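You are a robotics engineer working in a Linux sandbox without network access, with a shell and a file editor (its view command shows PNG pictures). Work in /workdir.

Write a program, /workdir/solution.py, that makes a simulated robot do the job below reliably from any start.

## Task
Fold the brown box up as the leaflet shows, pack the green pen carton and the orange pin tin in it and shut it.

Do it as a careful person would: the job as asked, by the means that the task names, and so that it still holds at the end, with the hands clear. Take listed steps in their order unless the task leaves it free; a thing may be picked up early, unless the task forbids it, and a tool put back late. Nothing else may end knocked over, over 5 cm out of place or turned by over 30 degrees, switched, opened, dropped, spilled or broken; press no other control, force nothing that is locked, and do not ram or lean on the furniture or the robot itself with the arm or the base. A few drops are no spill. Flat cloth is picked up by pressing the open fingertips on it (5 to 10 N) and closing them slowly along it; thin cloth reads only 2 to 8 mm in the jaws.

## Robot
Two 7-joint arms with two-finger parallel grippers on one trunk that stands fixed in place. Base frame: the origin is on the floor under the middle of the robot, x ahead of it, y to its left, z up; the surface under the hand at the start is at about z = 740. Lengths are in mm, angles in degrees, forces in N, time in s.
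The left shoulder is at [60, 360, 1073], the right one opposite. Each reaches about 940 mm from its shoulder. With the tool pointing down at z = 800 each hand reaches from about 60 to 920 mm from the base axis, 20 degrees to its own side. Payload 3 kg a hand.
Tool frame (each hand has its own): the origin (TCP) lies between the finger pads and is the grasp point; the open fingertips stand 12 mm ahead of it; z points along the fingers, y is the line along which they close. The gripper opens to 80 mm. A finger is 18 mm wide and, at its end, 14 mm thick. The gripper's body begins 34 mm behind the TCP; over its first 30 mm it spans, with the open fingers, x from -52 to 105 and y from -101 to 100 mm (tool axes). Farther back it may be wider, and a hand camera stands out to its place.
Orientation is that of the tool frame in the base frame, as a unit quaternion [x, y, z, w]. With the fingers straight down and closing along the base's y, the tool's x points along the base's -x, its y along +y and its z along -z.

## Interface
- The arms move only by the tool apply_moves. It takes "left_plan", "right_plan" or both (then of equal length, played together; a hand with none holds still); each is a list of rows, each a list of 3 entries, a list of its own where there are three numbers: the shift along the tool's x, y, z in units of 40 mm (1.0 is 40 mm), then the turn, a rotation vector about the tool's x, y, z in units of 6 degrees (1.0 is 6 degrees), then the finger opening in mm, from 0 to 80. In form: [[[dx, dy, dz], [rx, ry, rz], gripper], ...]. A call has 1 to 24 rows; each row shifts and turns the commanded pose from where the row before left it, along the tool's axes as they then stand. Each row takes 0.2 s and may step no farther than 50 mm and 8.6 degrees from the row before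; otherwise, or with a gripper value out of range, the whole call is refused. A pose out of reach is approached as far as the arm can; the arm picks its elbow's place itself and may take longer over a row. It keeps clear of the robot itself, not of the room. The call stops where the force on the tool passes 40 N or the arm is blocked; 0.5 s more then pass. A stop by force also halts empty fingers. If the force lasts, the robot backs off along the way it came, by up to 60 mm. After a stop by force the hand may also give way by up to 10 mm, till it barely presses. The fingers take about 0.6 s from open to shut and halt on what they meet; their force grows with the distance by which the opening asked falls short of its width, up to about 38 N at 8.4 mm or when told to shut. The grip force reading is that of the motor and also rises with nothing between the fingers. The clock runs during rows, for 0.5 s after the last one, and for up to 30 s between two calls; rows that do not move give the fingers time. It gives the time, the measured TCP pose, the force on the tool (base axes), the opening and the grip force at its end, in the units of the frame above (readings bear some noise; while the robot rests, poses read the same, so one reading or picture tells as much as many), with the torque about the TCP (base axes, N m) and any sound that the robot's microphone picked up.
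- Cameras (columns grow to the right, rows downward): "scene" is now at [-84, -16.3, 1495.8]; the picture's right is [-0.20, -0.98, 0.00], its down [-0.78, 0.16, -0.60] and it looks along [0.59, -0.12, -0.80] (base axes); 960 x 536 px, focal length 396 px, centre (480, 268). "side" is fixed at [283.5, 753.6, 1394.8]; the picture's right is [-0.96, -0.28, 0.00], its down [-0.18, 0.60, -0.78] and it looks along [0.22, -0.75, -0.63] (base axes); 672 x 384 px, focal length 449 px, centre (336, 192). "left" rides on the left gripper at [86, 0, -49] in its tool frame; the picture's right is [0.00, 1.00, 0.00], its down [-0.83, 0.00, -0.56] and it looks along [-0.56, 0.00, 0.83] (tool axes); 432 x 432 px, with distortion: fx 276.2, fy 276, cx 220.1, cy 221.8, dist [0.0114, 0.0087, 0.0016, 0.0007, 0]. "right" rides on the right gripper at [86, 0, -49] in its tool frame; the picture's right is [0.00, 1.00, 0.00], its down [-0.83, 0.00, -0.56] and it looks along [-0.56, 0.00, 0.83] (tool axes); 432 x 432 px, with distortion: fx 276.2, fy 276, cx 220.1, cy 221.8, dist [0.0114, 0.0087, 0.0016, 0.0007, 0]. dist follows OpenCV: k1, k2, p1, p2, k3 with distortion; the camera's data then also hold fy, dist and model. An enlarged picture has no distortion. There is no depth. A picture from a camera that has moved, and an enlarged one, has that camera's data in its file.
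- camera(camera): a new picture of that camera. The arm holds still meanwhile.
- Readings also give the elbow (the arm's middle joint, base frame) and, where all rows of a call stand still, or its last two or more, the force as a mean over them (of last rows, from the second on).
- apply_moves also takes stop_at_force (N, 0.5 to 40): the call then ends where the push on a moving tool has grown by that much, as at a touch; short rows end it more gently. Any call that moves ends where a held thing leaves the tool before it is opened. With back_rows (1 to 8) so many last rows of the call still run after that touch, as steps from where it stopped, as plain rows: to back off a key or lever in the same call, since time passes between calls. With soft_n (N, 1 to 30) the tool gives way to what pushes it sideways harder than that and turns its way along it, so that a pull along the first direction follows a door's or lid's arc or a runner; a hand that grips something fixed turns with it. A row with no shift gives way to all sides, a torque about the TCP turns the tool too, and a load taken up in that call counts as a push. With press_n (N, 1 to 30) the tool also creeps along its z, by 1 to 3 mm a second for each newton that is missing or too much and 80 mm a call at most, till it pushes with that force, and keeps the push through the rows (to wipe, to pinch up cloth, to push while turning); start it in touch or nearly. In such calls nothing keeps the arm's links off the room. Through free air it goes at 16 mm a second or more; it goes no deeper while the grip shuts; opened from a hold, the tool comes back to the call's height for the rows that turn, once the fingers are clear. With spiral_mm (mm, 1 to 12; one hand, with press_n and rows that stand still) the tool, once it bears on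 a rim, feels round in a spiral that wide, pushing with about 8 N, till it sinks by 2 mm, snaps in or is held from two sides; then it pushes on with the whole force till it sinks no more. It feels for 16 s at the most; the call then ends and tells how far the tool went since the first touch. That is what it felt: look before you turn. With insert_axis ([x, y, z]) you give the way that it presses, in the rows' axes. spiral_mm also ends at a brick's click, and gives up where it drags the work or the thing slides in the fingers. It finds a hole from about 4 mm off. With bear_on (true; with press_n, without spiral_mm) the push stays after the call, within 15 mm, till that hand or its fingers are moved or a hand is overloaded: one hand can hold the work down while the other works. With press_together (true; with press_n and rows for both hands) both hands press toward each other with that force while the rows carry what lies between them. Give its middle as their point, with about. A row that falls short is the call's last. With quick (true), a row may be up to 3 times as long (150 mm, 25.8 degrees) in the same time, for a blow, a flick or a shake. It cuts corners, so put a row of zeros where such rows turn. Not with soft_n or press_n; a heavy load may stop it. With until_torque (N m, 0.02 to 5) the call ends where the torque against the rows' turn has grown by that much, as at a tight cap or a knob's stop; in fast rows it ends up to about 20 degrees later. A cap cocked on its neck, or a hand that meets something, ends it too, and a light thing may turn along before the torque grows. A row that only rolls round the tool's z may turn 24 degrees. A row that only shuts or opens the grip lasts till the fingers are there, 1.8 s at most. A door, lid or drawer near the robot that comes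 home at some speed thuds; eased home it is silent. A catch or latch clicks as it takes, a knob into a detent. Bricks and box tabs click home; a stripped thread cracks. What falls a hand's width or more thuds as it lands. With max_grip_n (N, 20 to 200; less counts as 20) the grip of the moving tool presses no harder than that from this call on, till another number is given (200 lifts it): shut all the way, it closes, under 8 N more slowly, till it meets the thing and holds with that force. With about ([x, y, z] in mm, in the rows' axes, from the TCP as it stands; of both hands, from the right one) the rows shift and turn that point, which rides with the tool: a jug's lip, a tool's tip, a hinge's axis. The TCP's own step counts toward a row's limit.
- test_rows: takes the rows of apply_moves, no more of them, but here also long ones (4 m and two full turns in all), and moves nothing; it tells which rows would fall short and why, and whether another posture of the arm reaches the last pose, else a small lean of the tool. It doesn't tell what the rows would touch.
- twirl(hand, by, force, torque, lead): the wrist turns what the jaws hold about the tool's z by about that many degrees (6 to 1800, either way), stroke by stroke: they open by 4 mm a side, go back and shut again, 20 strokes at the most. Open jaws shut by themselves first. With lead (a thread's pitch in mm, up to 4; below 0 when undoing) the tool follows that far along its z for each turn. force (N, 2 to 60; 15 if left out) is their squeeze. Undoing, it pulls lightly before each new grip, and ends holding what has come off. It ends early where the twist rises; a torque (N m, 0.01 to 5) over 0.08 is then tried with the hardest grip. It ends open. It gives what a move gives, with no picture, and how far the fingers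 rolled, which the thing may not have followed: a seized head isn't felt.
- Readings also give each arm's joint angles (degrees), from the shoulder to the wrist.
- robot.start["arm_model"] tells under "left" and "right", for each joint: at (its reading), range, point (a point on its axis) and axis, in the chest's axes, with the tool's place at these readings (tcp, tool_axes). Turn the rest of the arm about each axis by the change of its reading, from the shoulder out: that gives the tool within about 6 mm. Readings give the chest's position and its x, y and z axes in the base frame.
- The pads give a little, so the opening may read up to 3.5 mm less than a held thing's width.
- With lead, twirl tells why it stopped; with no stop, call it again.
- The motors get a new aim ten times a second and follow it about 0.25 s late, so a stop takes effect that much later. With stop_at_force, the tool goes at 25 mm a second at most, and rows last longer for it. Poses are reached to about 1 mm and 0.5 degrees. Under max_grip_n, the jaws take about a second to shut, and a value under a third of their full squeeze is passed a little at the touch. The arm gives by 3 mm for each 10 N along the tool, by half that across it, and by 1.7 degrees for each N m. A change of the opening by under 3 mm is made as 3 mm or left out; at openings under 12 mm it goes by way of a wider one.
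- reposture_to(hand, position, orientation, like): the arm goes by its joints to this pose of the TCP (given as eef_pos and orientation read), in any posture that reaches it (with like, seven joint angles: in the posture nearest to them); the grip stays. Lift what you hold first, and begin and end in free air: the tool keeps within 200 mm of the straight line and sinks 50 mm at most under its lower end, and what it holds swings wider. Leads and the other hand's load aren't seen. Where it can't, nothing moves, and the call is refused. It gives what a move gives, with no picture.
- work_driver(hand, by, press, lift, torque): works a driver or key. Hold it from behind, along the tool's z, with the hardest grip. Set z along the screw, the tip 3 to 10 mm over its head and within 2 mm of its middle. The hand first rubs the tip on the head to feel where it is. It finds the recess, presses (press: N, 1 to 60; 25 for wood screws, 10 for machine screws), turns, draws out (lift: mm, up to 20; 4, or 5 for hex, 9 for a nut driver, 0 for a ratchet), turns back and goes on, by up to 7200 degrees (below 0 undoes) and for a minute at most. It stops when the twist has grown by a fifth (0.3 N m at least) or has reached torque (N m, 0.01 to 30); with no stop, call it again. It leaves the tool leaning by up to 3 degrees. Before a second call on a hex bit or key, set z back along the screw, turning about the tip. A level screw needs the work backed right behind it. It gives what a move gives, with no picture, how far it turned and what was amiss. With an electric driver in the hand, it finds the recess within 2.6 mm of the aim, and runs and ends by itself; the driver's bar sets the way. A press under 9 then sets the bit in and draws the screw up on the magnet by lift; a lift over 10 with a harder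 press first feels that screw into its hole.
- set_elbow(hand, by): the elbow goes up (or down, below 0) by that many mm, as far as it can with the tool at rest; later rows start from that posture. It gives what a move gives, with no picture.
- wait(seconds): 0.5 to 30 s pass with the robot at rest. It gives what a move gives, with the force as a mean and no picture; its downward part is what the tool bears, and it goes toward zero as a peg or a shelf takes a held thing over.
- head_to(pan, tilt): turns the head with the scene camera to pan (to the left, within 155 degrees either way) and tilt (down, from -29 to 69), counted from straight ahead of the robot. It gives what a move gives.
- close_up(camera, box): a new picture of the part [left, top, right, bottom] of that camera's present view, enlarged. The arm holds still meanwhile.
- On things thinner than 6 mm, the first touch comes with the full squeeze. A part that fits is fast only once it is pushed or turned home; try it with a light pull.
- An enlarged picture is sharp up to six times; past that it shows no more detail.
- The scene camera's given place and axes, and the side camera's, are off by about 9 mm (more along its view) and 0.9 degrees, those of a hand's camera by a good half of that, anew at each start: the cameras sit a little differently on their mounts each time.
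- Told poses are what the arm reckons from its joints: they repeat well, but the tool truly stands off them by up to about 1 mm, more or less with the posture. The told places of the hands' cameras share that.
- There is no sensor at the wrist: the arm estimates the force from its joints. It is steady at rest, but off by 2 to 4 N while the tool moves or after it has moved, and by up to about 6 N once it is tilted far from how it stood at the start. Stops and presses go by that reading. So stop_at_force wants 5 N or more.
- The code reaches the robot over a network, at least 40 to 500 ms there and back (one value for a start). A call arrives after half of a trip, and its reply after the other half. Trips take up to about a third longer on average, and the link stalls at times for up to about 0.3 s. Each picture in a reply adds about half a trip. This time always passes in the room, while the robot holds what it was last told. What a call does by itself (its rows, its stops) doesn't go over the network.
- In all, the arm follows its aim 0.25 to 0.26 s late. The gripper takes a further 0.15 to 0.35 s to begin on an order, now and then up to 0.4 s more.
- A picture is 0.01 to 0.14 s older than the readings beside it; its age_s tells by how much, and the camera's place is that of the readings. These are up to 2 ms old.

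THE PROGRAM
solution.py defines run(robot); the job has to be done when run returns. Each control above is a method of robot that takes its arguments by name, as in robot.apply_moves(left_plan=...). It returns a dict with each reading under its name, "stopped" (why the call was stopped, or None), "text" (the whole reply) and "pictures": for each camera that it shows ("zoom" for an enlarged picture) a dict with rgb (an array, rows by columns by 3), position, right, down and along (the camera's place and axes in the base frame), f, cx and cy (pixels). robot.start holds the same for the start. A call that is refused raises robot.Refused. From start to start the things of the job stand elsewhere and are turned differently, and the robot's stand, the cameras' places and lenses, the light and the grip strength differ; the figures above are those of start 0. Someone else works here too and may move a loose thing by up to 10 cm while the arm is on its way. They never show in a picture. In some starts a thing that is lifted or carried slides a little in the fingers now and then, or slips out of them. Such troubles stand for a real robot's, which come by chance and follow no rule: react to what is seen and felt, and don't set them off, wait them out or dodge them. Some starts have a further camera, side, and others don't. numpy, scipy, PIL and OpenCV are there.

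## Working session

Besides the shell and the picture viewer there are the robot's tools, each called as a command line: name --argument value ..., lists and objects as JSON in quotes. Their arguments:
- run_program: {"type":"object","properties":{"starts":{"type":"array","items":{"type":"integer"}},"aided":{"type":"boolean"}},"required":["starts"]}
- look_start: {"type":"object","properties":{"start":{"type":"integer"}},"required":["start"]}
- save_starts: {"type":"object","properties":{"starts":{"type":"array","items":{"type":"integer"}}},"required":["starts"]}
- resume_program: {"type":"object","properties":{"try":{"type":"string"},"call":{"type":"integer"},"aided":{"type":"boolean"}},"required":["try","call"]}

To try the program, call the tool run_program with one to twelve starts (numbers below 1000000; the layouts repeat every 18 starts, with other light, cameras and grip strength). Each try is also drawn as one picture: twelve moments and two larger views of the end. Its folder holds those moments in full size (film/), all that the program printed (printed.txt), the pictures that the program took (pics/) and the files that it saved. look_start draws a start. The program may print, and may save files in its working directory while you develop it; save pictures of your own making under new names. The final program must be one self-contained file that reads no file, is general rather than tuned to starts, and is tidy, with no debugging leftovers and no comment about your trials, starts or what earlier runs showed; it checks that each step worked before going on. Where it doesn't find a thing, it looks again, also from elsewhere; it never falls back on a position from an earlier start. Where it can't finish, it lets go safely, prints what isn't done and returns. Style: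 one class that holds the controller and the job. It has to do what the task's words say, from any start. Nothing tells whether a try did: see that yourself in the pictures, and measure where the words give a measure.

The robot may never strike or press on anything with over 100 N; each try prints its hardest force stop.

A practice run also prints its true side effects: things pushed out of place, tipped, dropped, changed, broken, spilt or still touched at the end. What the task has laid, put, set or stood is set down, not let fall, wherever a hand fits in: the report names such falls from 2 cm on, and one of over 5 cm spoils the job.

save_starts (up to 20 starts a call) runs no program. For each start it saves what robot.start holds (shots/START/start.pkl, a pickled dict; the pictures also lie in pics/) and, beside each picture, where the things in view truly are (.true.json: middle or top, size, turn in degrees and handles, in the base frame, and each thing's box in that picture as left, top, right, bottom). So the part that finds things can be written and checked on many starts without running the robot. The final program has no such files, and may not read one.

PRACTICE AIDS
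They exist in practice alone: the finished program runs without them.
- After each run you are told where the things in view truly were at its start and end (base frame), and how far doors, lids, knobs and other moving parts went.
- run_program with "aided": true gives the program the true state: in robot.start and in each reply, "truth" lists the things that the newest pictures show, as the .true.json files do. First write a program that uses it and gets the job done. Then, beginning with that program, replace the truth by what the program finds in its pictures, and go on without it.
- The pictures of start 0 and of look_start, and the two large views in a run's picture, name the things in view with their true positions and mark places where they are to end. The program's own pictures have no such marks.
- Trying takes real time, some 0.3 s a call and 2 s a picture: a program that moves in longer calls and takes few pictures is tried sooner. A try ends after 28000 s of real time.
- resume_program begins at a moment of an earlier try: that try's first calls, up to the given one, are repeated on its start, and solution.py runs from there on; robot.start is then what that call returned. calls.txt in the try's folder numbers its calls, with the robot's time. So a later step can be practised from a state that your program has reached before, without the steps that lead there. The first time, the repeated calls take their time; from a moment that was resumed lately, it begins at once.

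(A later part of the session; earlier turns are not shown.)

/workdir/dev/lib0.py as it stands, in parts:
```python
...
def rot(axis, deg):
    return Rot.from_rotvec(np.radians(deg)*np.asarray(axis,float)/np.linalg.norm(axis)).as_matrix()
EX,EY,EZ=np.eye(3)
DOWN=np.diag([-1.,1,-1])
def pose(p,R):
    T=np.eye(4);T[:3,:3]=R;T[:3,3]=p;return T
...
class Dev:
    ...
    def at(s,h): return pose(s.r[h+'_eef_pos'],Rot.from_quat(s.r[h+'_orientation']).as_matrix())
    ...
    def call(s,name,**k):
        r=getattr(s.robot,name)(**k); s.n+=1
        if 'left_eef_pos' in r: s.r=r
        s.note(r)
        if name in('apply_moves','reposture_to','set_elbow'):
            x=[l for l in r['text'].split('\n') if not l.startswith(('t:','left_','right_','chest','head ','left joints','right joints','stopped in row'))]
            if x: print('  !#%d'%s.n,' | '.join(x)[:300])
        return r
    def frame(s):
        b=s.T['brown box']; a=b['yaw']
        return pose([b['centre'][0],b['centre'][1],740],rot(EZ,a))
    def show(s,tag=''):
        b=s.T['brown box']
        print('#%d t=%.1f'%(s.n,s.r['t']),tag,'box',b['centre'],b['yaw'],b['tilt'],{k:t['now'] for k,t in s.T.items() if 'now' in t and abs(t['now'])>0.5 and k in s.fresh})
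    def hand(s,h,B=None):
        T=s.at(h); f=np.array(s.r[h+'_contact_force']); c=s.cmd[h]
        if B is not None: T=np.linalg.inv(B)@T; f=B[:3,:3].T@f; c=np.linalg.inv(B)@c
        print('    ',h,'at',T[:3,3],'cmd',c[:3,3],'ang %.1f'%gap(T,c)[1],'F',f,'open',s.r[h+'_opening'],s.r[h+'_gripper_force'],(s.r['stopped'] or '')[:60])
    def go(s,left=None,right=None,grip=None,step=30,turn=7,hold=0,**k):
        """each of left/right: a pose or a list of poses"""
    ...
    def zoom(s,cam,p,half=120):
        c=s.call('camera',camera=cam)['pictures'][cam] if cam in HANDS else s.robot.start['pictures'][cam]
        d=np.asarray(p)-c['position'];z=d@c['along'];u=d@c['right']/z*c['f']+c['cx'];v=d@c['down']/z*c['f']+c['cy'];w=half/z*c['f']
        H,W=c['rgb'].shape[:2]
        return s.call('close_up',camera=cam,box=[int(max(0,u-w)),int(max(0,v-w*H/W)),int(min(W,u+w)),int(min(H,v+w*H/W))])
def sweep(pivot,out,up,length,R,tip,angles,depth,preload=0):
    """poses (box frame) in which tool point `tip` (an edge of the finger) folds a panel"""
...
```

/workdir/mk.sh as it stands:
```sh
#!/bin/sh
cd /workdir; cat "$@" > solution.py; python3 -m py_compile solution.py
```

```bash
cd /workdir; sed -i "s/'left joints','right joints','stopped in row'/'left joints','right joints','stopped in row','stops so far'/" dev/lib0.py; cat > dev/e5.py <<'E'
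def run(robot):
    s=Dev(robot); B=s.frame(); s.show()
    L=lambda p,R: B@pose(p,R)
    RL=rot(EX,-18)@rot(EZ,-90)@DOWN; RR=rot(EX,12)@rot(EY,-4)@rot(EZ,90)@DOWN
    Y=-40
    tip=np.array([8.7,40,12.3]); ang=lambda:s.T['left side']['now']
    s.go(left=L([0,90,120],RL),right=L([-120,Y,120],RR),grip={'left':30,'right':80})
    s.go(left=L([10,70,24],RL),right=L(np.array([-153,Y,10])-RR@tip,RR))
    s.go(left=L([10,69,7],RL),step=3); s.hand('left',B)
    s.go(right=L(np.array([-153,Y,-1])-RR@tip,RR),step=3); s.hand('right',B)
    s.go(right=L(np.array([-140,Y,-1])-RR@tip,RR),step=2,stop_at_force=10); s.hand('right',B)
    x=(np.linalg.inv(B)@s.at('right')@np.append(tip,1))[0]; print('edge',x)
    P=lambda a,d,pl=0,x0=-146.7,R=RR,tip=tip:[B@T for T in sweep([x0+55.2,Y,1.5],-EX,EZ,55.2,R,tip,a,d,pl)]
    s.go(right=P([0],1,2,x),step=2); s.hand('right',B)
    for a in (10,20,30,40): s.go(right=P([a-5,a],0,2,x),step=3); s.hand('right',B); s.show(a)
    s.go(right=L(np.array([-155,Y,35])-RR@tip,RR),step=8); s.show('free')
    s.go(right=L(np.array([-155,Y,2])-RR@tip,RR),step=8)
    a0=int(ang())
    s.go(right=P(list(range(a0,91,8))+[90],lambda a:min(12,55*np.sin(np.radians(a))-2)),step=8); s.show(90)
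    s.call('wait',seconds=30)
    s.go(right=P(list(range(90,20,-8)),12),step=8); s.show('free after 30 s')
    for k in range(2):
        s.go(right=P(list(range(30,91,8))+[90],12),step=8); a=ang()
        s.go(right=P(list(range(90,20,-8)),12),step=8); print('again',a,ang())
    s.go(right=L(np.array([-175,Y,100])-RR@tip,RR))
    R2=rot(EX,12)@rot(EZ,90)@DOWN; t2=np.array([8.7,-14.5,12.3])
    s.go(right=L([-185,Y,30],R2),grip={'right':0},hold=3)
    for top in (120,150,165,175,182):
        a0=int(ang())-8
        s.go(right=P(list(range(a0,top,8))+[top],15,R=R2,tip=t2),step=8); a=ang(); f=B[:3,:3].T@s.r['right_contact_force']
        s.go(right=P(list(range(top,top//2-15,-8)),15,R=R2,tip=t2),step=8); print(top,a,f,end=''); s.show()
    s.go(right=L([-185,Y,130],R2)); s.go(right=L([-100,-200,200],R2),left=L([0,90,120],RL))
    s.go(left=L([-20,420,150],rot(EZ,-90)@DOWN),grip={'left':0})
    for a in (-25,-35,-50,45,60,75):
        R=rot(EX,a)@rot(EZ,-90)@DOWN
        s.go(left=L([-20,420,90],R))
        s.go(left=L([-20,420,5],R),stop_at_force=5,step=4); T=s.at('left'); print(a,'z',round(T[2,3]-740,1),'down in tool',np.round(-T[2,:3]*100),s.r['left_contact_force'][2])
        s.go(left=L([-20,420,90],R))
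E
./mk.sh dev/lib0.py dev/e5.py
```

```text
(no output)
```

run_program --starts '[16]' --aided true

```text
start 16: the program ran to its end; ended at 155 s after 52 calls; force stops 5, the hardest at 52 N; side effects: none; picture: runs/009_start16/film.png
truly, at the start (base frame, mm): brown box middle [478.0, 103.0, 741.0], turned -8.0 degrees; green pen carton middle [551.0, -151.0, 749.0], turned -4.0 degrees; brown box inside top [478.0, 105.0, 743.0], turned -8.0 degrees; orange pin tin middle [674.0, -100.0, 749.0], turned 89.0 degrees; brown box back wall middle [494.0, 211.0, 741.0], turned to -0.0 degrees (shut 90.0, open 0.0); brown box right back ear middle [611.0, 192.0, 741.0], turned to 0.0 degrees (shut 90.0, open 0.0); brown box right side middle [596.0, 86.0, 741.0], turned to 0.0 degrees (shut 90.0, open 0.0); brown box lid middle [509.0, 314.0, 741.0], turned to 0.0 degrees (shut 90.0, open 0.0); brown box right lid wing middle [617.0, 302.0, 741.0], turned to 0.0 degrees (shut 90.0, open 0.0); brown box left back ear middle [376.0, 227.0, 741.0], turned to 0.0 degrees (shut 90.0, open 0.0); brown box left side middle [360.0, 121.0, 741.0], turned to 0.0 degrees (shut 90.0, open 0.0); brown box left lid wing middle [403.0, 334.0, 741.0], turned to 0.0 degrees (shut 90.0, open 0.0); box leaflet middle [845.0, 168.0, 873.0], turned -94.0 degrees; brown box front wall middle [462.0, -5.0, 741.0], turned to -0.0 degrees (shut 90.0, open 0.0); brown box right front ear middle [580.0, -20.0, 741.0], turned to -0.0 degrees (shut 90.0, open 0.0); brown box lid flap middle [524.0, 413.0, 741.0], turned to 0.0 degrees (shut 90.0, open 0.0)
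truly, at the end (base frame, mm): brown box middle [566.0, 116.0, 742.0], turned 4.0 degrees; green pen carton middle [551.0, -151.0, 749.0], turned -4.0 degrees; brown box inside top [566.0, 118.0, 743.0], turned 4.0 degrees; orange pin tin middle [674.0, -100.0, 749.0], turned 89.0 degrees; brown box lid flap middle [546.0, 428.0, 742.0], turned to -0.0 degrees (shut 90.0, open 0.0); brown box lid middle [552.0, 329.0, 742.0], turned to 0.0 degrees (shut 90.0, open 0.0); thumb nut middle [630.0, 700.0, 747.0], turned 90.0 degrees; brown box left lid wing middle [444.0, 325.0, 742.0], turned to 0.0 degrees (shut 90.0, open 0.0); brown box left front ear middle [454.0, 1.0, 742.0], turned to 1.1 degrees (shut 90.0, open 0.0); brown box right lid wing middle [660.0, 339.0, 742.0], turned to 0.0 degrees (shut 90.0, open 0.0); die spring middle [710.0, 700.0, 752.0], turned 90.0 degrees; brown box left side middle [447.0, 108.0, 742.0], turned to 0.0 degrees (shut 90.0, open 0.0); brown box inner wall middle [577.0, -54.0, 742.0], turned to 0.0 degrees (shut 90.0, open 0.0); brown box wall top middle [575.0, -24.0, 742.0], turned to 0.0 degrees (shut 90.0, open 0.0); brown box front wall middle [573.0, 7.0, 742.0], turned to 0.0 degrees (shut 90.0, open 0.0); brown box back wall middle [559.0, 225.0, 742.0], turned to -0.0 degrees (shut 90.0, open 0.0)
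truly, parts that move: brown box back wall turns from 90 (shut) to 0 (open) degrees: -0 at the start, -0 to 0.1 on the way, -0 at the end; brown box right back ear turns from 90 (shut) to 0 (open) degrees: 0 at the start, 0 to 0.1 on the way, 0.1 at the end; brown box right side turns from 90 (shut) to 0 (open) degrees: 0 at the start, 0 to 0.1 on the way, 0.1 at the end; brown box lid turns from 90 (shut) to 0 (open) degrees: 0 at the start, -0.1 to 0 on the way, 0 at the end; brown box right lid wing turns from 90 (shut) to 0 (open) degrees: 0 at the start, 0 to 0 on the way, 0 at the end; brown box left back ear turns from 90 (shut) to 0 (open) degrees: 0 at the start, 0 to 0.2 on the way, 0.2 at the end; brown box left side turns from 90 (shut) to 0 (open) degrees: 0 at the start, -0.1 to 0.1 on the way, 0 at the end; brown box left lid wing turns from 90 (shut) to 0 (open) degrees: 0 at the start, 0 to 0 on the way, 0 at the end
#0 t=0.0  box [478.0, 103.0, 741.0] -8.0 0 {}
     left at [11.2 69.4 16.9] cmd [10. 69.  7.] ang 0.4 F [-4.9  1.9 25.3] open 30.0 0.1 
     right at [-114.6  -33.9   16.8] cmd [-114.   -34.6   15.5] ang 0.2 F [-1.3 -2.6  2.9] open 80.0 0.1 
     right at [-108.1  -35.2   17.1] cmd [-108.1  -35.2   17.1] ang 0.0 F [-1.3 -4.6  1.5] open 80.0 0.0 stopped in row 5 (right hand): the force on the tool changed
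edge -147.27412144080878
     right at [-108.1  -34.9   17.2] cmd [-106.2  -34.4   15.6] ang 0.5 F [-5.2 -7.6  7. ] open 80.0 0.5 
     right at [-106.7  -33.7   24.9] cmd [-105.7  -34.6   25.8] ang 0.7 F [-0.8 -1.2 -2.7] open 80.0 0.1 
#7 t=12.4 10 box [479.0, 103.0, 741.0] -8.0 0 {}
     right at [-104.   -33.5   33.2] cmd [-103.5  -34.6   34.8] ang 0.7 F [-1.2 -1.9 -3.9] open 80.0 0.0 
#8 t=13.8 20 box [479.0, 103.0, 741.0] -8.0 0 {}
     right at [-100.7  -33.7   42.5] cmd [-99.9 -34.6  43.3] ang 0.6 F [-1.  -2.  -3.2] open 80.0 0.1 
#9 t=15.1 30 box [479.0, 103.0, 741.0] -8.0 0 {}
     right at [-94.9 -33.6  50.3] cmd [-94.7 -34.6  51.1] ang 0.6 F [-0.9 -1.4 -2.4] open 80.0 0.1 
#10 t=16.5 40 box [479.0, 103.0, 741.0] -8.0 0 {}
#11 t=17.6 free box [479.0, 103.0, 741.0] -8.0 0 {}
#13 t=22.6 90 box [481.0, 103.0, 741.0] -8.0 0 {}
#15 t=55.5 free after 30 s box [481.0, 103.0, 741.0] -8.0 0 {}
again 0.0 0.0
again 0.0 0.0
120 0.0 [-1.8 -1.9 -0.3]#23 t=76.5  box [481.0, 103.0, 741.0] -8.0 0 {}
150 -0.0 [-2.3 -0.6  1.8]#25 t=83.4  box [488.0, 104.0, 741.0] -7.0 0 {}
165 -0.1 [-0.4 -1.8  3.7]#27 t=90.6  box [488.0, 105.0, 741.0] -7.0 0 {'left front ear': 1.0}
175 -0.1 [-0.9 -1.2  4.2]#29 t=98.2  box [538.0, 111.0, 741.0] -1.0 0 {'left front ear': 1.2}
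182 0.0 [ 0.6 -0.2  0. ]#31 t=105.8  box [566.0, 116.0, 741.0] 4.0 0 {'left front ear': 1.1}
-25 z 18.0 down in tool [42. -1. 91.] -0.6
-35 z 17.4 down in tool [57. -0. 82.] -0.8
-50 z 41.0 down in tool [76.  0. 65.] -0.9
45 z 15.2 down in tool [-71.  -0.  71.] -0.9
60 z 22.4 down in tool [-87.  -0.  50.] -0.2
75 z 38.3 down in tool [-96.   0.  26.] 1.3
```

```bash
cd /workdir; cat > dev/e6.py <<'E'
def run(robot):
    s=Dev(robot); B=s.frame(); s.show()
    L=lambda p,R: B@pose(p,R)
    s.go(left=L([0,200,200],rot(EX,-35)@rot(EZ,-90)@DOWN),right=L([0,-60,170],rot(EX,20)@rot(EZ,90)@DOWN),grip={'left':80,'right':40})
    s.call('camera',camera='left'); s.call('close_up',camera='left',box=[110,110,330,330]); s.call('camera',camera='right'); 
    s.zoom('scene',s.at('right')[:3,3],170)
    RL=rot(EX,-25)@rot(EZ,-90)@DOWN
    Y=-45; ang=lambda:s.T['left side']['now']
    s.go(left=L([0,90,120],RL),right=L([-140,Y,120],rot(EZ,90)@DOWN),grip={'left':60,'right':80})
    s.go(left=L([0,64,24],RL))
    s.go(left=L([0,63,6],RL),step=3); s.hand('left',B)
    for name,R,tip,g in [('pad',rot(EY,-3.5)@rot(EZ,90)@DOWN,[0,40,12.3],80),('outer',rot(EZ,90)@DOWN,[0,-14.5,12.3],0),('outer+3',rot(EY,3)@rot(EZ,90)@DOWN,[0,-14.5,12.3],0),('outer-5',rot(EY,-5)@rot(EZ,90)@DOWN,[0,-14.5,12.3],0)]:
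      for over in (3,6):
        B=s.frame(); tip=np.array(tip)
        zl=12.3 if name!='pad' else 0
        up=(1.3*0 if name!='outer-5' else 2.5)+(0.9 if name=='pad' else 0)
        s.go(right=L(np.array([-153,Y,8])-R@tip,R),grip={'right':g},hold=2)
        s.go(right=L(np.array([-152,Y,up-0.7])-R@tip,R),step=3)
        s.go(right=L(np.array([-146.7+over,Y,up-0.7])-R@tip,R),step=2); f=B[:3,:3].T@s.r['right_contact_force']
        res=[]
        for dz in (2,4,7):
            s.go(right=L(np.array([-146.7+over+dz/6,Y,up+dz])-R@tip,R),step=1.5); res.append((ang(),round(float((B[:3,:3].T@s.r['right_contact_force'])[0]))))
        s.go(right=L(np.array([-153,Y,8])-R@tip,R),step=3)
        print(name,over,f,res,'rest',ang(),s.T['brown box']['centre'],s.T['brown box']['yaw'])
        if ang()>0.5:
            s.go(right=L(np.array([-153,Y,14])-R@tip,R));s.go(right=L(np.array([-135,Y,14])-R@tip,R)); s.go(right=L(np.array([-135,Y,1])-R@tip,R),step=4); s.go(right=L(np.array([-135,Y,14])-R@tip,R)); s.go(right=L(np.array([-153,Y,14])-R@tip,R))
E
./mk.sh dev/lib0.py dev/e6.py
```

```text
(no output)
```

run_program --starts '[16]' --aided true

```text
start 16: the program ran to its end; ended at 107 s after 94 calls; force stops 0; side effects: sbox is still touched; picture: runs/010_start16/film.png
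truly, at the start (base frame, mm): brown box middle [478.0, 103.0, 741.0], turned -8.0 degrees; green pen carton middle [551.0, -151.0, 749.0], turned -4.0 degrees; brown box inside top [478.0, 105.0, 743.0], turned -8.0 degrees; orange pin tin middle [674.0, -100.0, 749.0], turned 89.0 degrees; brown box back wall middle [494.0, 211.0, 741.0], turned to -0.0 degrees (shut 90.0, open 0.0); brown box right back ear middle [611.0, 192.0, 741.0], turned to 0.0 degrees (shut 90.0, open 0.0); brown box right side middle [596.0, 86.0, 741.0], turned to 0.0 degrees (shut 90.0, open 0.0); brown box lid middle [509.0, 314.0, 741.0], turned to 0.0 degrees (shut 90.0, open 0.0); brown box right lid wing middle [617.0, 302.0, 741.0], turned to 0.0 degrees (shut 90.0, open 0.0); brown box left back ear middle [376.0, 227.0, 741.0], turned to 0.0 degrees (shut 90.0, open 0.0); brown box left side middle [360.0, 121.0, 741.0], turned to 0.0 degrees (shut 90.0, open 0.0); brown box left lid wing middle [403.0, 334.0, 741.0], turned to 0.0 degrees (shut 90.0, open 0.0); box leaflet middle [845.0, 168.0, 873.0], turned -94.0 degrees; brown box front wall middle [462.0, -5.0, 741.0], turned to -0.0 degrees (shut 90.0, open 0.0); brown box right front ear middle [580.0, -20.0, 741.0], turned to -0.0 degrees (shut 90.0, open 0.0); brown box lid flap middle [524.0, 413.0, 741.0], turned to 0.0 degrees (shut 90.0, open 0.0)
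truly, at the end (base frame, mm): brown box middle [484.0, 104.0, 741.0], turned -7.0 degrees; green pen carton middle [551.0, -151.0, 749.0], turned -4.0 degrees; brown box inside top [485.0, 105.0, 743.0], turned -7.0 degrees; orange pin tin middle [674.0, -100.0, 749.0], turned 89.0 degrees; brown box back wall middle [498.0, 212.0, 742.0], turned to 0.2 degrees (shut 90.0, open 0.0); brown box left side middle [366.0, 119.0, 741.0], turned to 0.1 degrees (shut 90.0, open 0.0); brown box left front ear middle [353.0, 12.0, 742.0], turned to -0.0 degrees (shut 90.0, open 0.0); brown box left back ear middle [380.0, 225.0, 742.0], turned to 0.2 degrees (shut 90.0, open 0.0); brown box right back ear middle [616.0, 195.0, 742.0], turned to 0.2 degrees (shut 90.0, open 0.0); brown box right side middle [603.0, 88.0, 742.0], turned to 0.1 degrees (shut 90.0, open 0.0); brown box lid middle [512.0, 315.0, 742.0], turned to -0.2 degrees (shut 90.0, open 0.0); brown box front wall middle [470.0, -5.0, 742.0], turned to -0.0 degrees (shut 90.0, open 0.0); brown box left lid wing middle [405.0, 332.0, 742.0], turned to -0.0 degrees (shut 90.0, open 0.0); brown box right lid wing middle [619.0, 305.0, 742.0], turned to -0.0 degrees (shut 90.0, open 0.0); brown box wall top middle [466.0, -35.0, 742.0], turned to -0.0 degrees (shut 90.0, open 0.0); brown box inner wall middle [463.0, -66.0, 742.0], turned to -0.0 degrees (shut 90.0, open 0.0)
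truly, parts that move: brown box back wall turns from 90 (shut) to 0 (open) degrees: -0 at the start, -0 to 0.2 on the way, 0.2 at the end; brown box right back ear turns from 90 (shut) to 0 (open) degrees: 0 at the start, 0 to 0.2 on the way, 0.2 at the end; brown box right side turns from 90 (shut) to 0 (open) degrees: 0 at the start, 0 to 0.1 on the way, 0.1 at the end; brown box lid turns from 90 (shut) to 0 (open) degrees: 0 at the start, -0.2 to 0 on the way, -0.2 at the end; brown box right lid wing turns from 90 (shut) to 0 (open) degrees: 0 at the start, 0 to 0 on the way, -0 at the end; brown box left back ear turns from 90 (shut) to 0 (open) degrees: 0 at the start, 0 to 0.2 on the way, 0.2 at the end; brown box left side turns from 90 (shut) to 0 (open) degrees: 0 at the start, 0 to 7 on the way, 0.1 at the end; brown box left lid wing turns from 90 (shut) to 0 (open) degrees: 0 at the start, 0 to 0 on the way, -0 at the end
#0 t=0.0  box [478.0, 103.0, 741.0] -8.0 0 {}
     left at [ 0.5 63.3 17.4] cmd [ 0. 63.  6.] ang 0.2 F [-9.6 -0.4 32.4] open 59.8 0.1 
pad 3 [-4.5 -1.1 -0.3] [(2.3, -4), (4.4, -4), (1.2, 0)] rest 1.2 [480.0, 103.0, 741.0] -8.0
pad 6 [-11.3  -3.   -0.5] [(1.9, -10), (3.7, -9), (7.0, -9)] rest 0.8 [483.0, 103.0, 741.0] -8.0
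outer 3 [-5.  -2.  -0.5] [(2.1, -4), (3.3, -6), (6.1, -6)] rest 0.7 [483.0, 103.0, 741.0] -8.0
outer 6 [-11.7  -2.2   1.4] [(1.4, -11), (3.7, -10), (6.6, -9)] rest 0.6 [484.0, 103.0, 741.0] -7.0
outer+3 3 [-8.8 -1.4 -0.9] [(1.4, -10), (3.1, -9), (6.2, -8)] rest 0.7 [484.0, 103.0, 741.0] -7.0
outer+3 6 [-13.2  -4.4   2.3] [(1.0, -13), (3.8, -13), (6.6, -14)] rest 0.7 [485.0, 104.0, 741.0] -7.0
outer-5 3 [-1.1 -0.2 -1.6] [(0.1, -1), (0.1, -2), (0.1, -1)] rest 0.1 [484.0, 104.0, 741.0] -7.0
outer-5 6 [-3.8  0.2 -0.9] [(0.1, -3), (0.1, -2), (0.1, -2)] rest 0.1 [484.0, 104.0, 741.0] -7.0
```

```bash
cd /workdir; cat > mont.py <<'E'
import sys,glob
from PIL import Image
# mont.py [run] [glob] [cols] [width]
run=sys.argv[1] if len(sys.argv)>1 and sys.argv[1]!='-' else sorted(glob.glob('runs/*'))[-1].split('/')[-1]
pat=sys.argv[2] if len(sys.argv)>2 else 'pics/*.png'
cols=int(sys.argv[3]) if len(sys.argv)>3 else 3
w=int(sys.argv[4]) if len(sys.argv)>4 else 600
fs=[]
for p in pat.split(','): fs+=[f for f in sorted(glob.glob(f'runs/{run}*/{p}')) if '/000_' not in f]
ims=[Image.open(f).convert('RGB') for f in fs]
h=max(int(w*i.height/i.width) for i in ims); h=min(h,int(w*0.7)) if any(i.width>i.height for i in ims) else h
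W=Image.new('RGB',(cols*w,h*((len(ims)+cols-1)//cols)))
for k,i in enumerate(ims):
    i.thumbnail((w,h)) if i.width>w or i.height>h else None
    W.paste(i,((k%cols)*w,(k//cols)*h))
W.save('m0.png'); print([f.split('/')[-1] for f in fs],W.size)
E
python3 mont.py - 'pics/*.png' 2 640
```

```text
['002_left.png', '003_zoom.png', '004_right.png', '005_zoom.png'] (1280, 896)
```

View /workdir/m0.png

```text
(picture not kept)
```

```bash
cd /workdir; cat > dev/e5.py <<'E'
def run(robot):
    s=Dev(robot); B=s.frame(); s.show()
    L=lambda p,R: B@pose(p,R)
    RL=rot(EX,-25)@rot(EZ,-90)@DOWN; R=rot(EY,1)@rot(EZ,90)@DOWN
    Y=-55
    tip=np.array([0,-14.5,12.3]); ang=lambda:s.T['left side']['now']
    s.go(left=L([30,90,120],RL),right=L([-170,Y,120],R),grip={'left':50,'right':0})
    s.go(left=L([30,70,24],RL),right=L(np.array([-153,Y,10])-R@tip,R))
    s.go(left=L([30,69,6],RL),step=3); s.hand('left',B)
    s.go(right=L(np.array([-152,Y,-0.7])-R@tip,R),step=3)
    P=lambda a,d,pl=0,R=R,tip=tip:[B@T for T in sweep([-91.5,Y,1.5],-EX,EZ,55.2,R,tip,a,d,pl)]
    s.go(right=P([0],0.7,5),step=2); s.hand('right',B)
    for a in (10,20,30,40): s.go(right=P([a-5,a],0,5),step=3); s.hand('right',B); s.show(a)
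    s.go(right=L(np.array([-155,Y,35])-R@tip,R),step=8); s.show('free')
    if ang()<5: return
    B=s.frame()
    s.go(right=L(np.array([-155,Y,2])-R@tip,R),step=8)
    a0=int(ang())
    s.go(right=P(list(range(a0,91,8))+[90],lambda a:min(12,55*np.sin(np.radians(a))-2)),step=8); s.show(90)
    s.call('wait',seconds=30)
    s.go(right=P(list(range(90,30,-8)),12),step=8); s.show('free after 30 s')
    for k in range(2):
        s.go(right=P(list(range(34,91,8))+[90],12),step=8); a=ang()
        s.go(right=P(list(range(90,30,-8)),12),step=8); print('again',a,ang())
    for top in (120,150,165,175,182):
        a0=int(ang())-8
        s.go(right=P(list(range(a0,top,8))+[top],15),step=8); a=ang(); f=B[:3,:3].T@s.r['right_contact_force']
        s.go(right=P(list(range(top,top//2-15,-8)),15),step=8); print(top,a,f,end=''); s.show()
    s.call('wait',seconds=30); s.show()
E
./mk.sh dev/lib0.py dev/e5.py
```

```text
(no output)
```

run_program --starts '[16]' --aided true

```text
start 16: the program ran to its end; ended at 18 s after 10 calls; force stops 0; side effects: sbox is still touched; picture: runs/011_start16/film.png
truly, at the start (base frame, mm): brown box middle [478.0, 103.0, 741.0], turned -8.0 degrees; green pen carton middle [551.0, -151.0, 749.0], turned -4.0 degrees; brown box inside top [478.0, 105.0, 743.0], turned -8.0 degrees; orange pin tin middle [674.0, -100.0, 749.0], turned 89.0 degrees; brown box back wall middle [494.0, 211.0, 741.0], turned to -0.0 degrees (shut 90.0, open 0.0); brown box right back ear middle [611.0, 192.0, 741.0], turned to 0.0 degrees (shut 90.0, open 0.0); brown box right side middle [596.0, 86.0, 741.0], turned to 0.0 degrees (shut 90.0, open 0.0); brown box lid middle [509.0, 314.0, 741.0], turned to 0.0 degrees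 (shut 90.0, open 0.0); brown box right lid wing middle [617.0, 302.0, 741.0], turned to 0.0 degrees (shut 90.0, open 0.0); brown box left back ear middle [376.0, 227.0, 741.0], turned to 0.0 degrees (shut 90.0, open 0.0); brown box left side middle [360.0, 121.0, 741.0], turned to 0.0 degrees (shut 90.0, open 0.0); brown box left lid wing middle [403.0, 334.0, 741.0], turned to 0.0 degrees (shut 90.0, open 0.0); box leaflet middle [845.0, 168.0, 873.0], turned -94.0 degrees; brown box front wall middle [462.0, -5.0, 741.0], turned to -0.0 degrees (shut 90.0, open 0.0); brown box right front ear middle [580.0, -20.0, 741.0], turned to -0.0 degrees (shut 90.0, open 0.0); brown box lid flap middle [524.0, 413.0, 741.0], turned to 0.0 degrees (shut 90.0, open 0.0)
truly, at the end (base frame, mm): brown box middle [479.0, 103.0, 741.0], turned -8.0 degrees; green pen carton middle [551.0, -151.0, 749.0], turned -4.0 degrees; brown box inside top [479.0, 105.0, 743.0], turned -8.0 degrees; orange pin tin middle [674.0, -100.0, 749.0], turned 89.0 degrees; brown box back wall middle [495.0, 211.0, 741.0], turned to 0.1 degrees (shut 90.0, open 0.0); brown box left front ear middle [345.0, 14.0, 742.0], turned to -0.0 degrees (shut 90.0, open 0.0); brown box left side middle [361.0, 120.0, 742.0], turned to 0.1 degrees (shut 90.0, open 0.0); brown box right back ear middle [612.0, 192.0, 742.0], turned to 0.1 degrees (shut 90.0, open 0.0); brown box right side middle [597.0, 86.0, 742.0], turned to 0.1 degrees (shut 90.0, open 0.0); brown box lid middle [510.0, 314.0, 742.0], turned to -0.1 degrees (shut 90.0, open 0.0); brown box left back ear middle [377.0, 227.0, 742.0], turned to 0.1 degrees (shut 90.0, open 0.0); brown box right lid wing middle [618.0, 302.0, 742.0], turned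 to 0.0 degrees (shut 90.0, open 0.0); brown box front wall middle [463.0, -5.0, 742.0], turned to -0.0 degrees (shut 90.0, open 0.0); brown box wall top middle [458.0, -36.0, 742.0], turned to -0.0 degrees (shut 90.0, open 0.0); brown box right front ear middle [581.0, -21.0, 742.0], turned to -0.0 degrees (shut 90.0, open 0.0); brown box left lid wing middle [403.0, 333.0, 742.0], turned to -0.0 degrees (shut 90.0, open 0.0)
truly, parts that move: brown box back wall turns from 90 (shut) to 0 (open) degrees: -0 at the start, -0 to 0.1 on the way, 0.1 at the end; brown box right back ear turns from 90 (shut) to 0 (open) degrees: 0 at the start, 0 to 0.1 on the way, 0.1 at the end; brown box right side turns from 90 (shut) to 0 (open) degrees: 0 at the start, 0 to 0.1 on the way, 0.1 at the end; brown box lid turns from 90 (shut) to 0 (open) degrees: 0 at the start, -0.1 to 0 on the way, -0.1 at the end; brown box right lid wing turns from 90 (shut) to 0 (open) degrees: 0 at the start, 0 to 0 on the way, 0 at the end; brown box left back ear turns from 90 (shut) to 0 (open) degrees: 0 at the start, 0 to 0.1 on the way, 0.1 at the end; brown box left side turns from 90 (shut) to 0 (open) degrees: 0 at the start, 0 to 0.1 on the way, 0.1 at the end; brown box left lid wing turns from 90 (shut) to 0 (open) degrees: 0 at the start, 0 to 0 on the way, -0 at the end
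#0 t=0.0  box [478.0, 103.0, 741.0] -8.0 0 {}
     left at [31.2 69.3 17.5] cmd [30. 69.  6.] ang 0.1 F [-5.7 -0.9 30.4] open 50.2 1.2 
     right at [-165.5  -55.2   12.6] cmd [-156.   -55.    11.9] ang 0.8 F [-20.8  -3.    6.4] open 0.0 29.7 
     right at [-155.7  -55.5   21.8] cmd [-155.5  -55.    21.3] ang 0.1 F [-0.9 -2.4 -1. ] open 0.0 30.4 
#6 t=11.8 10 box [479.0, 103.0, 741.0] -8.0 0 {}
     right at [-153.4  -55.3   29.7] cmd [-153.5  -55.    29.8] ang 0.2 F [-1.1 -0.7 -2.1] open 0.0 30.2 
#7 t=13.2 20 box [479.0, 103.0, 741.0] -8.0 0 {}
     right at [-150.5  -55.3   37.9] cmd [-150.   -55.    37.9] ang 0.2 F [-1.3 -0.8 -2.9] open 0.0 30.7 
#8 t=14.5 30 box [479.0, 103.0, 741.0] -8.0 0 {}
     right at [-145.4  -55.3   45.2] cmd [-145.2  -55.    45.2] ang 0.2 F [-2.7 -0.6 -2.2] open 0.0 30.1 
#9 t=16.0 40 box [479.0, 103.0, 741.0] -8.0 0 {}
#10 t=17.5 free box [479.0, 103.0, 741.0] -8.0 0 {}
```

```bash
cd /workdir; python3 - <<'E'
t=open('dev/e5.py').read()
t=t.replace("""    s.go(right=L(np.array([-152,Y,-0.7])-R@tip,R),step=3)
""","""    s.go(right=L(np.array([-152,Y,-3])-R@tip,R),step=3,stop_at_force=5); s.hand('right',B)
    z0=(s.at('right')@np.append(tip,1))[2]-740; print('z0',z0)
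    s.go(right=L(np.array([-151,Y,z0+1])-R@tip,R)); s.hand('right',B)
""").replace("P([0],0.7,5)","P([0],-z0-1,4)").replace("P([a-5,a],0,5)","P([a-5,a],-z0-1 if a<15 else -0.5,4.5)")
open('dev/e5.py','w').write(t)
E
./mk.sh dev/lib0.py dev/e5.py
```

```text
(no output)
```

run_program --starts '[16]' --aided true

```text
start 16: the program ran to its end; ended at 18 s after 11 calls; force stops 0; side effects: sbox is still touched; picture: runs/012_start16/film.png
truly, at the start (base frame, mm): brown box middle [478.0, 103.0, 741.0], turned -8.0 degrees; green pen carton middle [551.0, -151.0, 749.0], turned -4.0 degrees; brown box inside top [478.0, 105.0, 743.0], turned -8.0 degrees; orange pin tin middle [674.0, -100.0, 749.0], turned 89.0 degrees; brown box back wall middle [494.0, 211.0, 741.0], turned to -0.0 degrees (shut 90.0, open 0.0); brown box right back ear middle [611.0, 192.0, 741.0], turned to 0.0 degrees (shut 90.0, open 0.0); brown box right side middle [596.0, 86.0, 741.0], turned to 0.0 degrees (shut 90.0, open 0.0); brown box lid middle [509.0, 314.0, 741.0], turned to 0.0 degrees (shut 90.0, open 0.0); brown box right lid wing middle [617.0, 302.0, 741.0], turned to 0.0 degrees (shut 90.0, open 0.0); brown box left back ear middle [376.0, 227.0, 741.0], turned to 0.0 degrees (shut 90.0, open 0.0); brown box left side middle [360.0, 121.0, 741.0], turned to 0.0 degrees (shut 90.0, open 0.0); brown box left lid wing middle [403.0, 334.0, 741.0], turned to 0.0 degrees (shut 90.0, open 0.0); box leaflet middle [845.0, 168.0, 873.0], turned -94.0 degrees; brown box front wall middle [462.0, -5.0, 741.0], turned to -0.0 degrees (shut 90.0, open 0.0); brown box right front ear middle [580.0, -20.0, 741.0], turned to -0.0 degrees (shut 90.0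, open 0.0); brown box lid flap middle [524.0, 413.0, 741.0], turned to 0.0 degrees (shut 90.0, open 0.0)
truly, at the end (base frame, mm): brown box middle [479.0, 103.0, 741.0], turned -8.0 degrees; green pen carton middle [551.0, -151.0, 749.0], turned -4.0 degrees; brown box inside top [479.0, 105.0, 743.0], turned -8.0 degrees; orange pin tin middle [674.0, -100.0, 749.0], turned 89.0 degrees; brown box back wall middle [495.0, 211.0, 741.0], turned to 0.2 degrees (shut 90.0, open 0.0); brown box left front ear middle [345.0, 14.0, 742.0], turned to -0.0 degrees (shut 90.0, open 0.0); brown box left side middle [361.0, 121.0, 742.0], turned to 0.1 degrees (shut 90.0, open 0.0); brown box right back ear middle [612.0, 192.0, 742.0], turned to 0.1 degrees (shut 90.0, open 0.0); brown box right side middle [597.0, 86.0, 742.0], turned to 0.1 degrees (shut 90.0, open 0.0); brown box lid middle [510.0, 314.0, 742.0], turned to -0.1 degrees (shut 90.0, open 0.0); brown box left back ear middle [377.0, 227.0, 742.0], turned to 0.1 degrees (shut 90.0, open 0.0); brown box right lid wing middle [617.0, 302.0, 742.0], turned to 0.0 degrees (shut 90.0, open 0.0); brown box front wall middle [463.0, -5.0, 742.0], turned to -0.0 degrees (shut 90.0, open 0.0); brown box wall top middle [458.0, -36.0, 742.0], turned to -0.0 degrees (shut 90.0, open 0.0); brown box right front ear middle [581.0, -21.0, 742.0], turned to -0.0 degrees (shut 90.0, open 0.0); brown box left lid wing middle [403.0, 333.0, 742.0], turned to -0.0 degrees (shut 90.0, open 0.0)
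truly, parts that move: brown box back wall turns from 90 (shut) to 0 (open) degrees: -0 at the start, -0 to 0.2 on the way, 0.2 at the end; brown box right back ear turns from 90 (shut) to 0 (open) degrees: 0 at the start, 0 to 0.1 on the way, 0.1 at the end; brown box right side turns from 90 (shut) to 0 (open) degrees: 0 at the start, 0 to 0.1 on the way, 0.1 at the end; brown box lid turns from 90 (shut) to 0 (open) degrees: 0 at the start, -0.1 to 0 on the way, -0.1 at the end; brown box right lid wing turns from 90 (shut) to 0 (open) degrees: 0 at the start, 0 to 0 on the way, 0 at the end; brown box left back ear turns from 90 (shut) to 0 (open) degrees: 0 at the start, 0 to 0.1 on the way, 0.1 at the end; brown box left side turns from 90 (shut) to 0 (open) degrees: 0 at the start, 0 to 0.1 on the way, 0.1 at the end; brown box left lid wing turns from 90 (shut) to 0 (open) degrees: 0 at the start, 0 to 0 on the way, -0 at the end
#0 t=0.0  box [478.0, 103.0, 741.0] -8.0 0 {}
     left at [31.  69.3 17.3] cmd [30. 69.  6.] ang 0.2 F [-6.7  0.1 29.8] open 50.0 0.0 
     right at [-167.   -56.     9.8] cmd [-166.3  -55.     9.6] ang 0.3 F [-1.6 -0.1  1.2] open 0.0 29.8 
z0 -2.706118449390601
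     right at [-165.8  -55.7   11.2] cmd [-165.3  -55.    10.8] ang 0.2 F [-3.6 -1.1 -1.2] open 0.0 29.9 
     right at [-165.3  -55.9   11.4] cmd [-157.   -55.    10.8] ang 0.8 F [-21.3  -5.4   3. ] open 0.0 29.9 
     right at [-165.3  -55.9   11.8] cmd [-156.   -55.    19.7] ang 1.2 F [-20.1   1.6 -16.5] open 0.0 29.4 
#7 t=12.8 10 box [479.0, 103.0, 741.0] -8.0 0 {}
     right at [-153.8  -55.8   30.9] cmd [-153.9  -55.    30.5] ang 0.2 F [-1.2 -0.5 -2.5] open 0.0 30.7 
#8 t=14.4 20 box [479.0, 103.0, 741.0] -8.0 0 {}
     right at [-150.5  -55.3   38.8] cmd [-150.4  -55.    38.6] ang 0.2 F [-2.1 -0.2 -2.4] open 0.0 30.1 
#9 t=15.7 30 box [479.0, 103.0, 741.0] -8.0 0 {}
     right at [-145.6  -55.1   46. ] cmd [-145.6  -55.    46. ] ang 0.2 F [-1.9 -1.  -2.2] open 0.0 29.8 
#10 t=17.2 40 box [479.0, 103.0, 741.0] -8.0 0 {}
#11 t=18.4 free box [479.0, 103.0, 741.0] -8.0 0 {}
```

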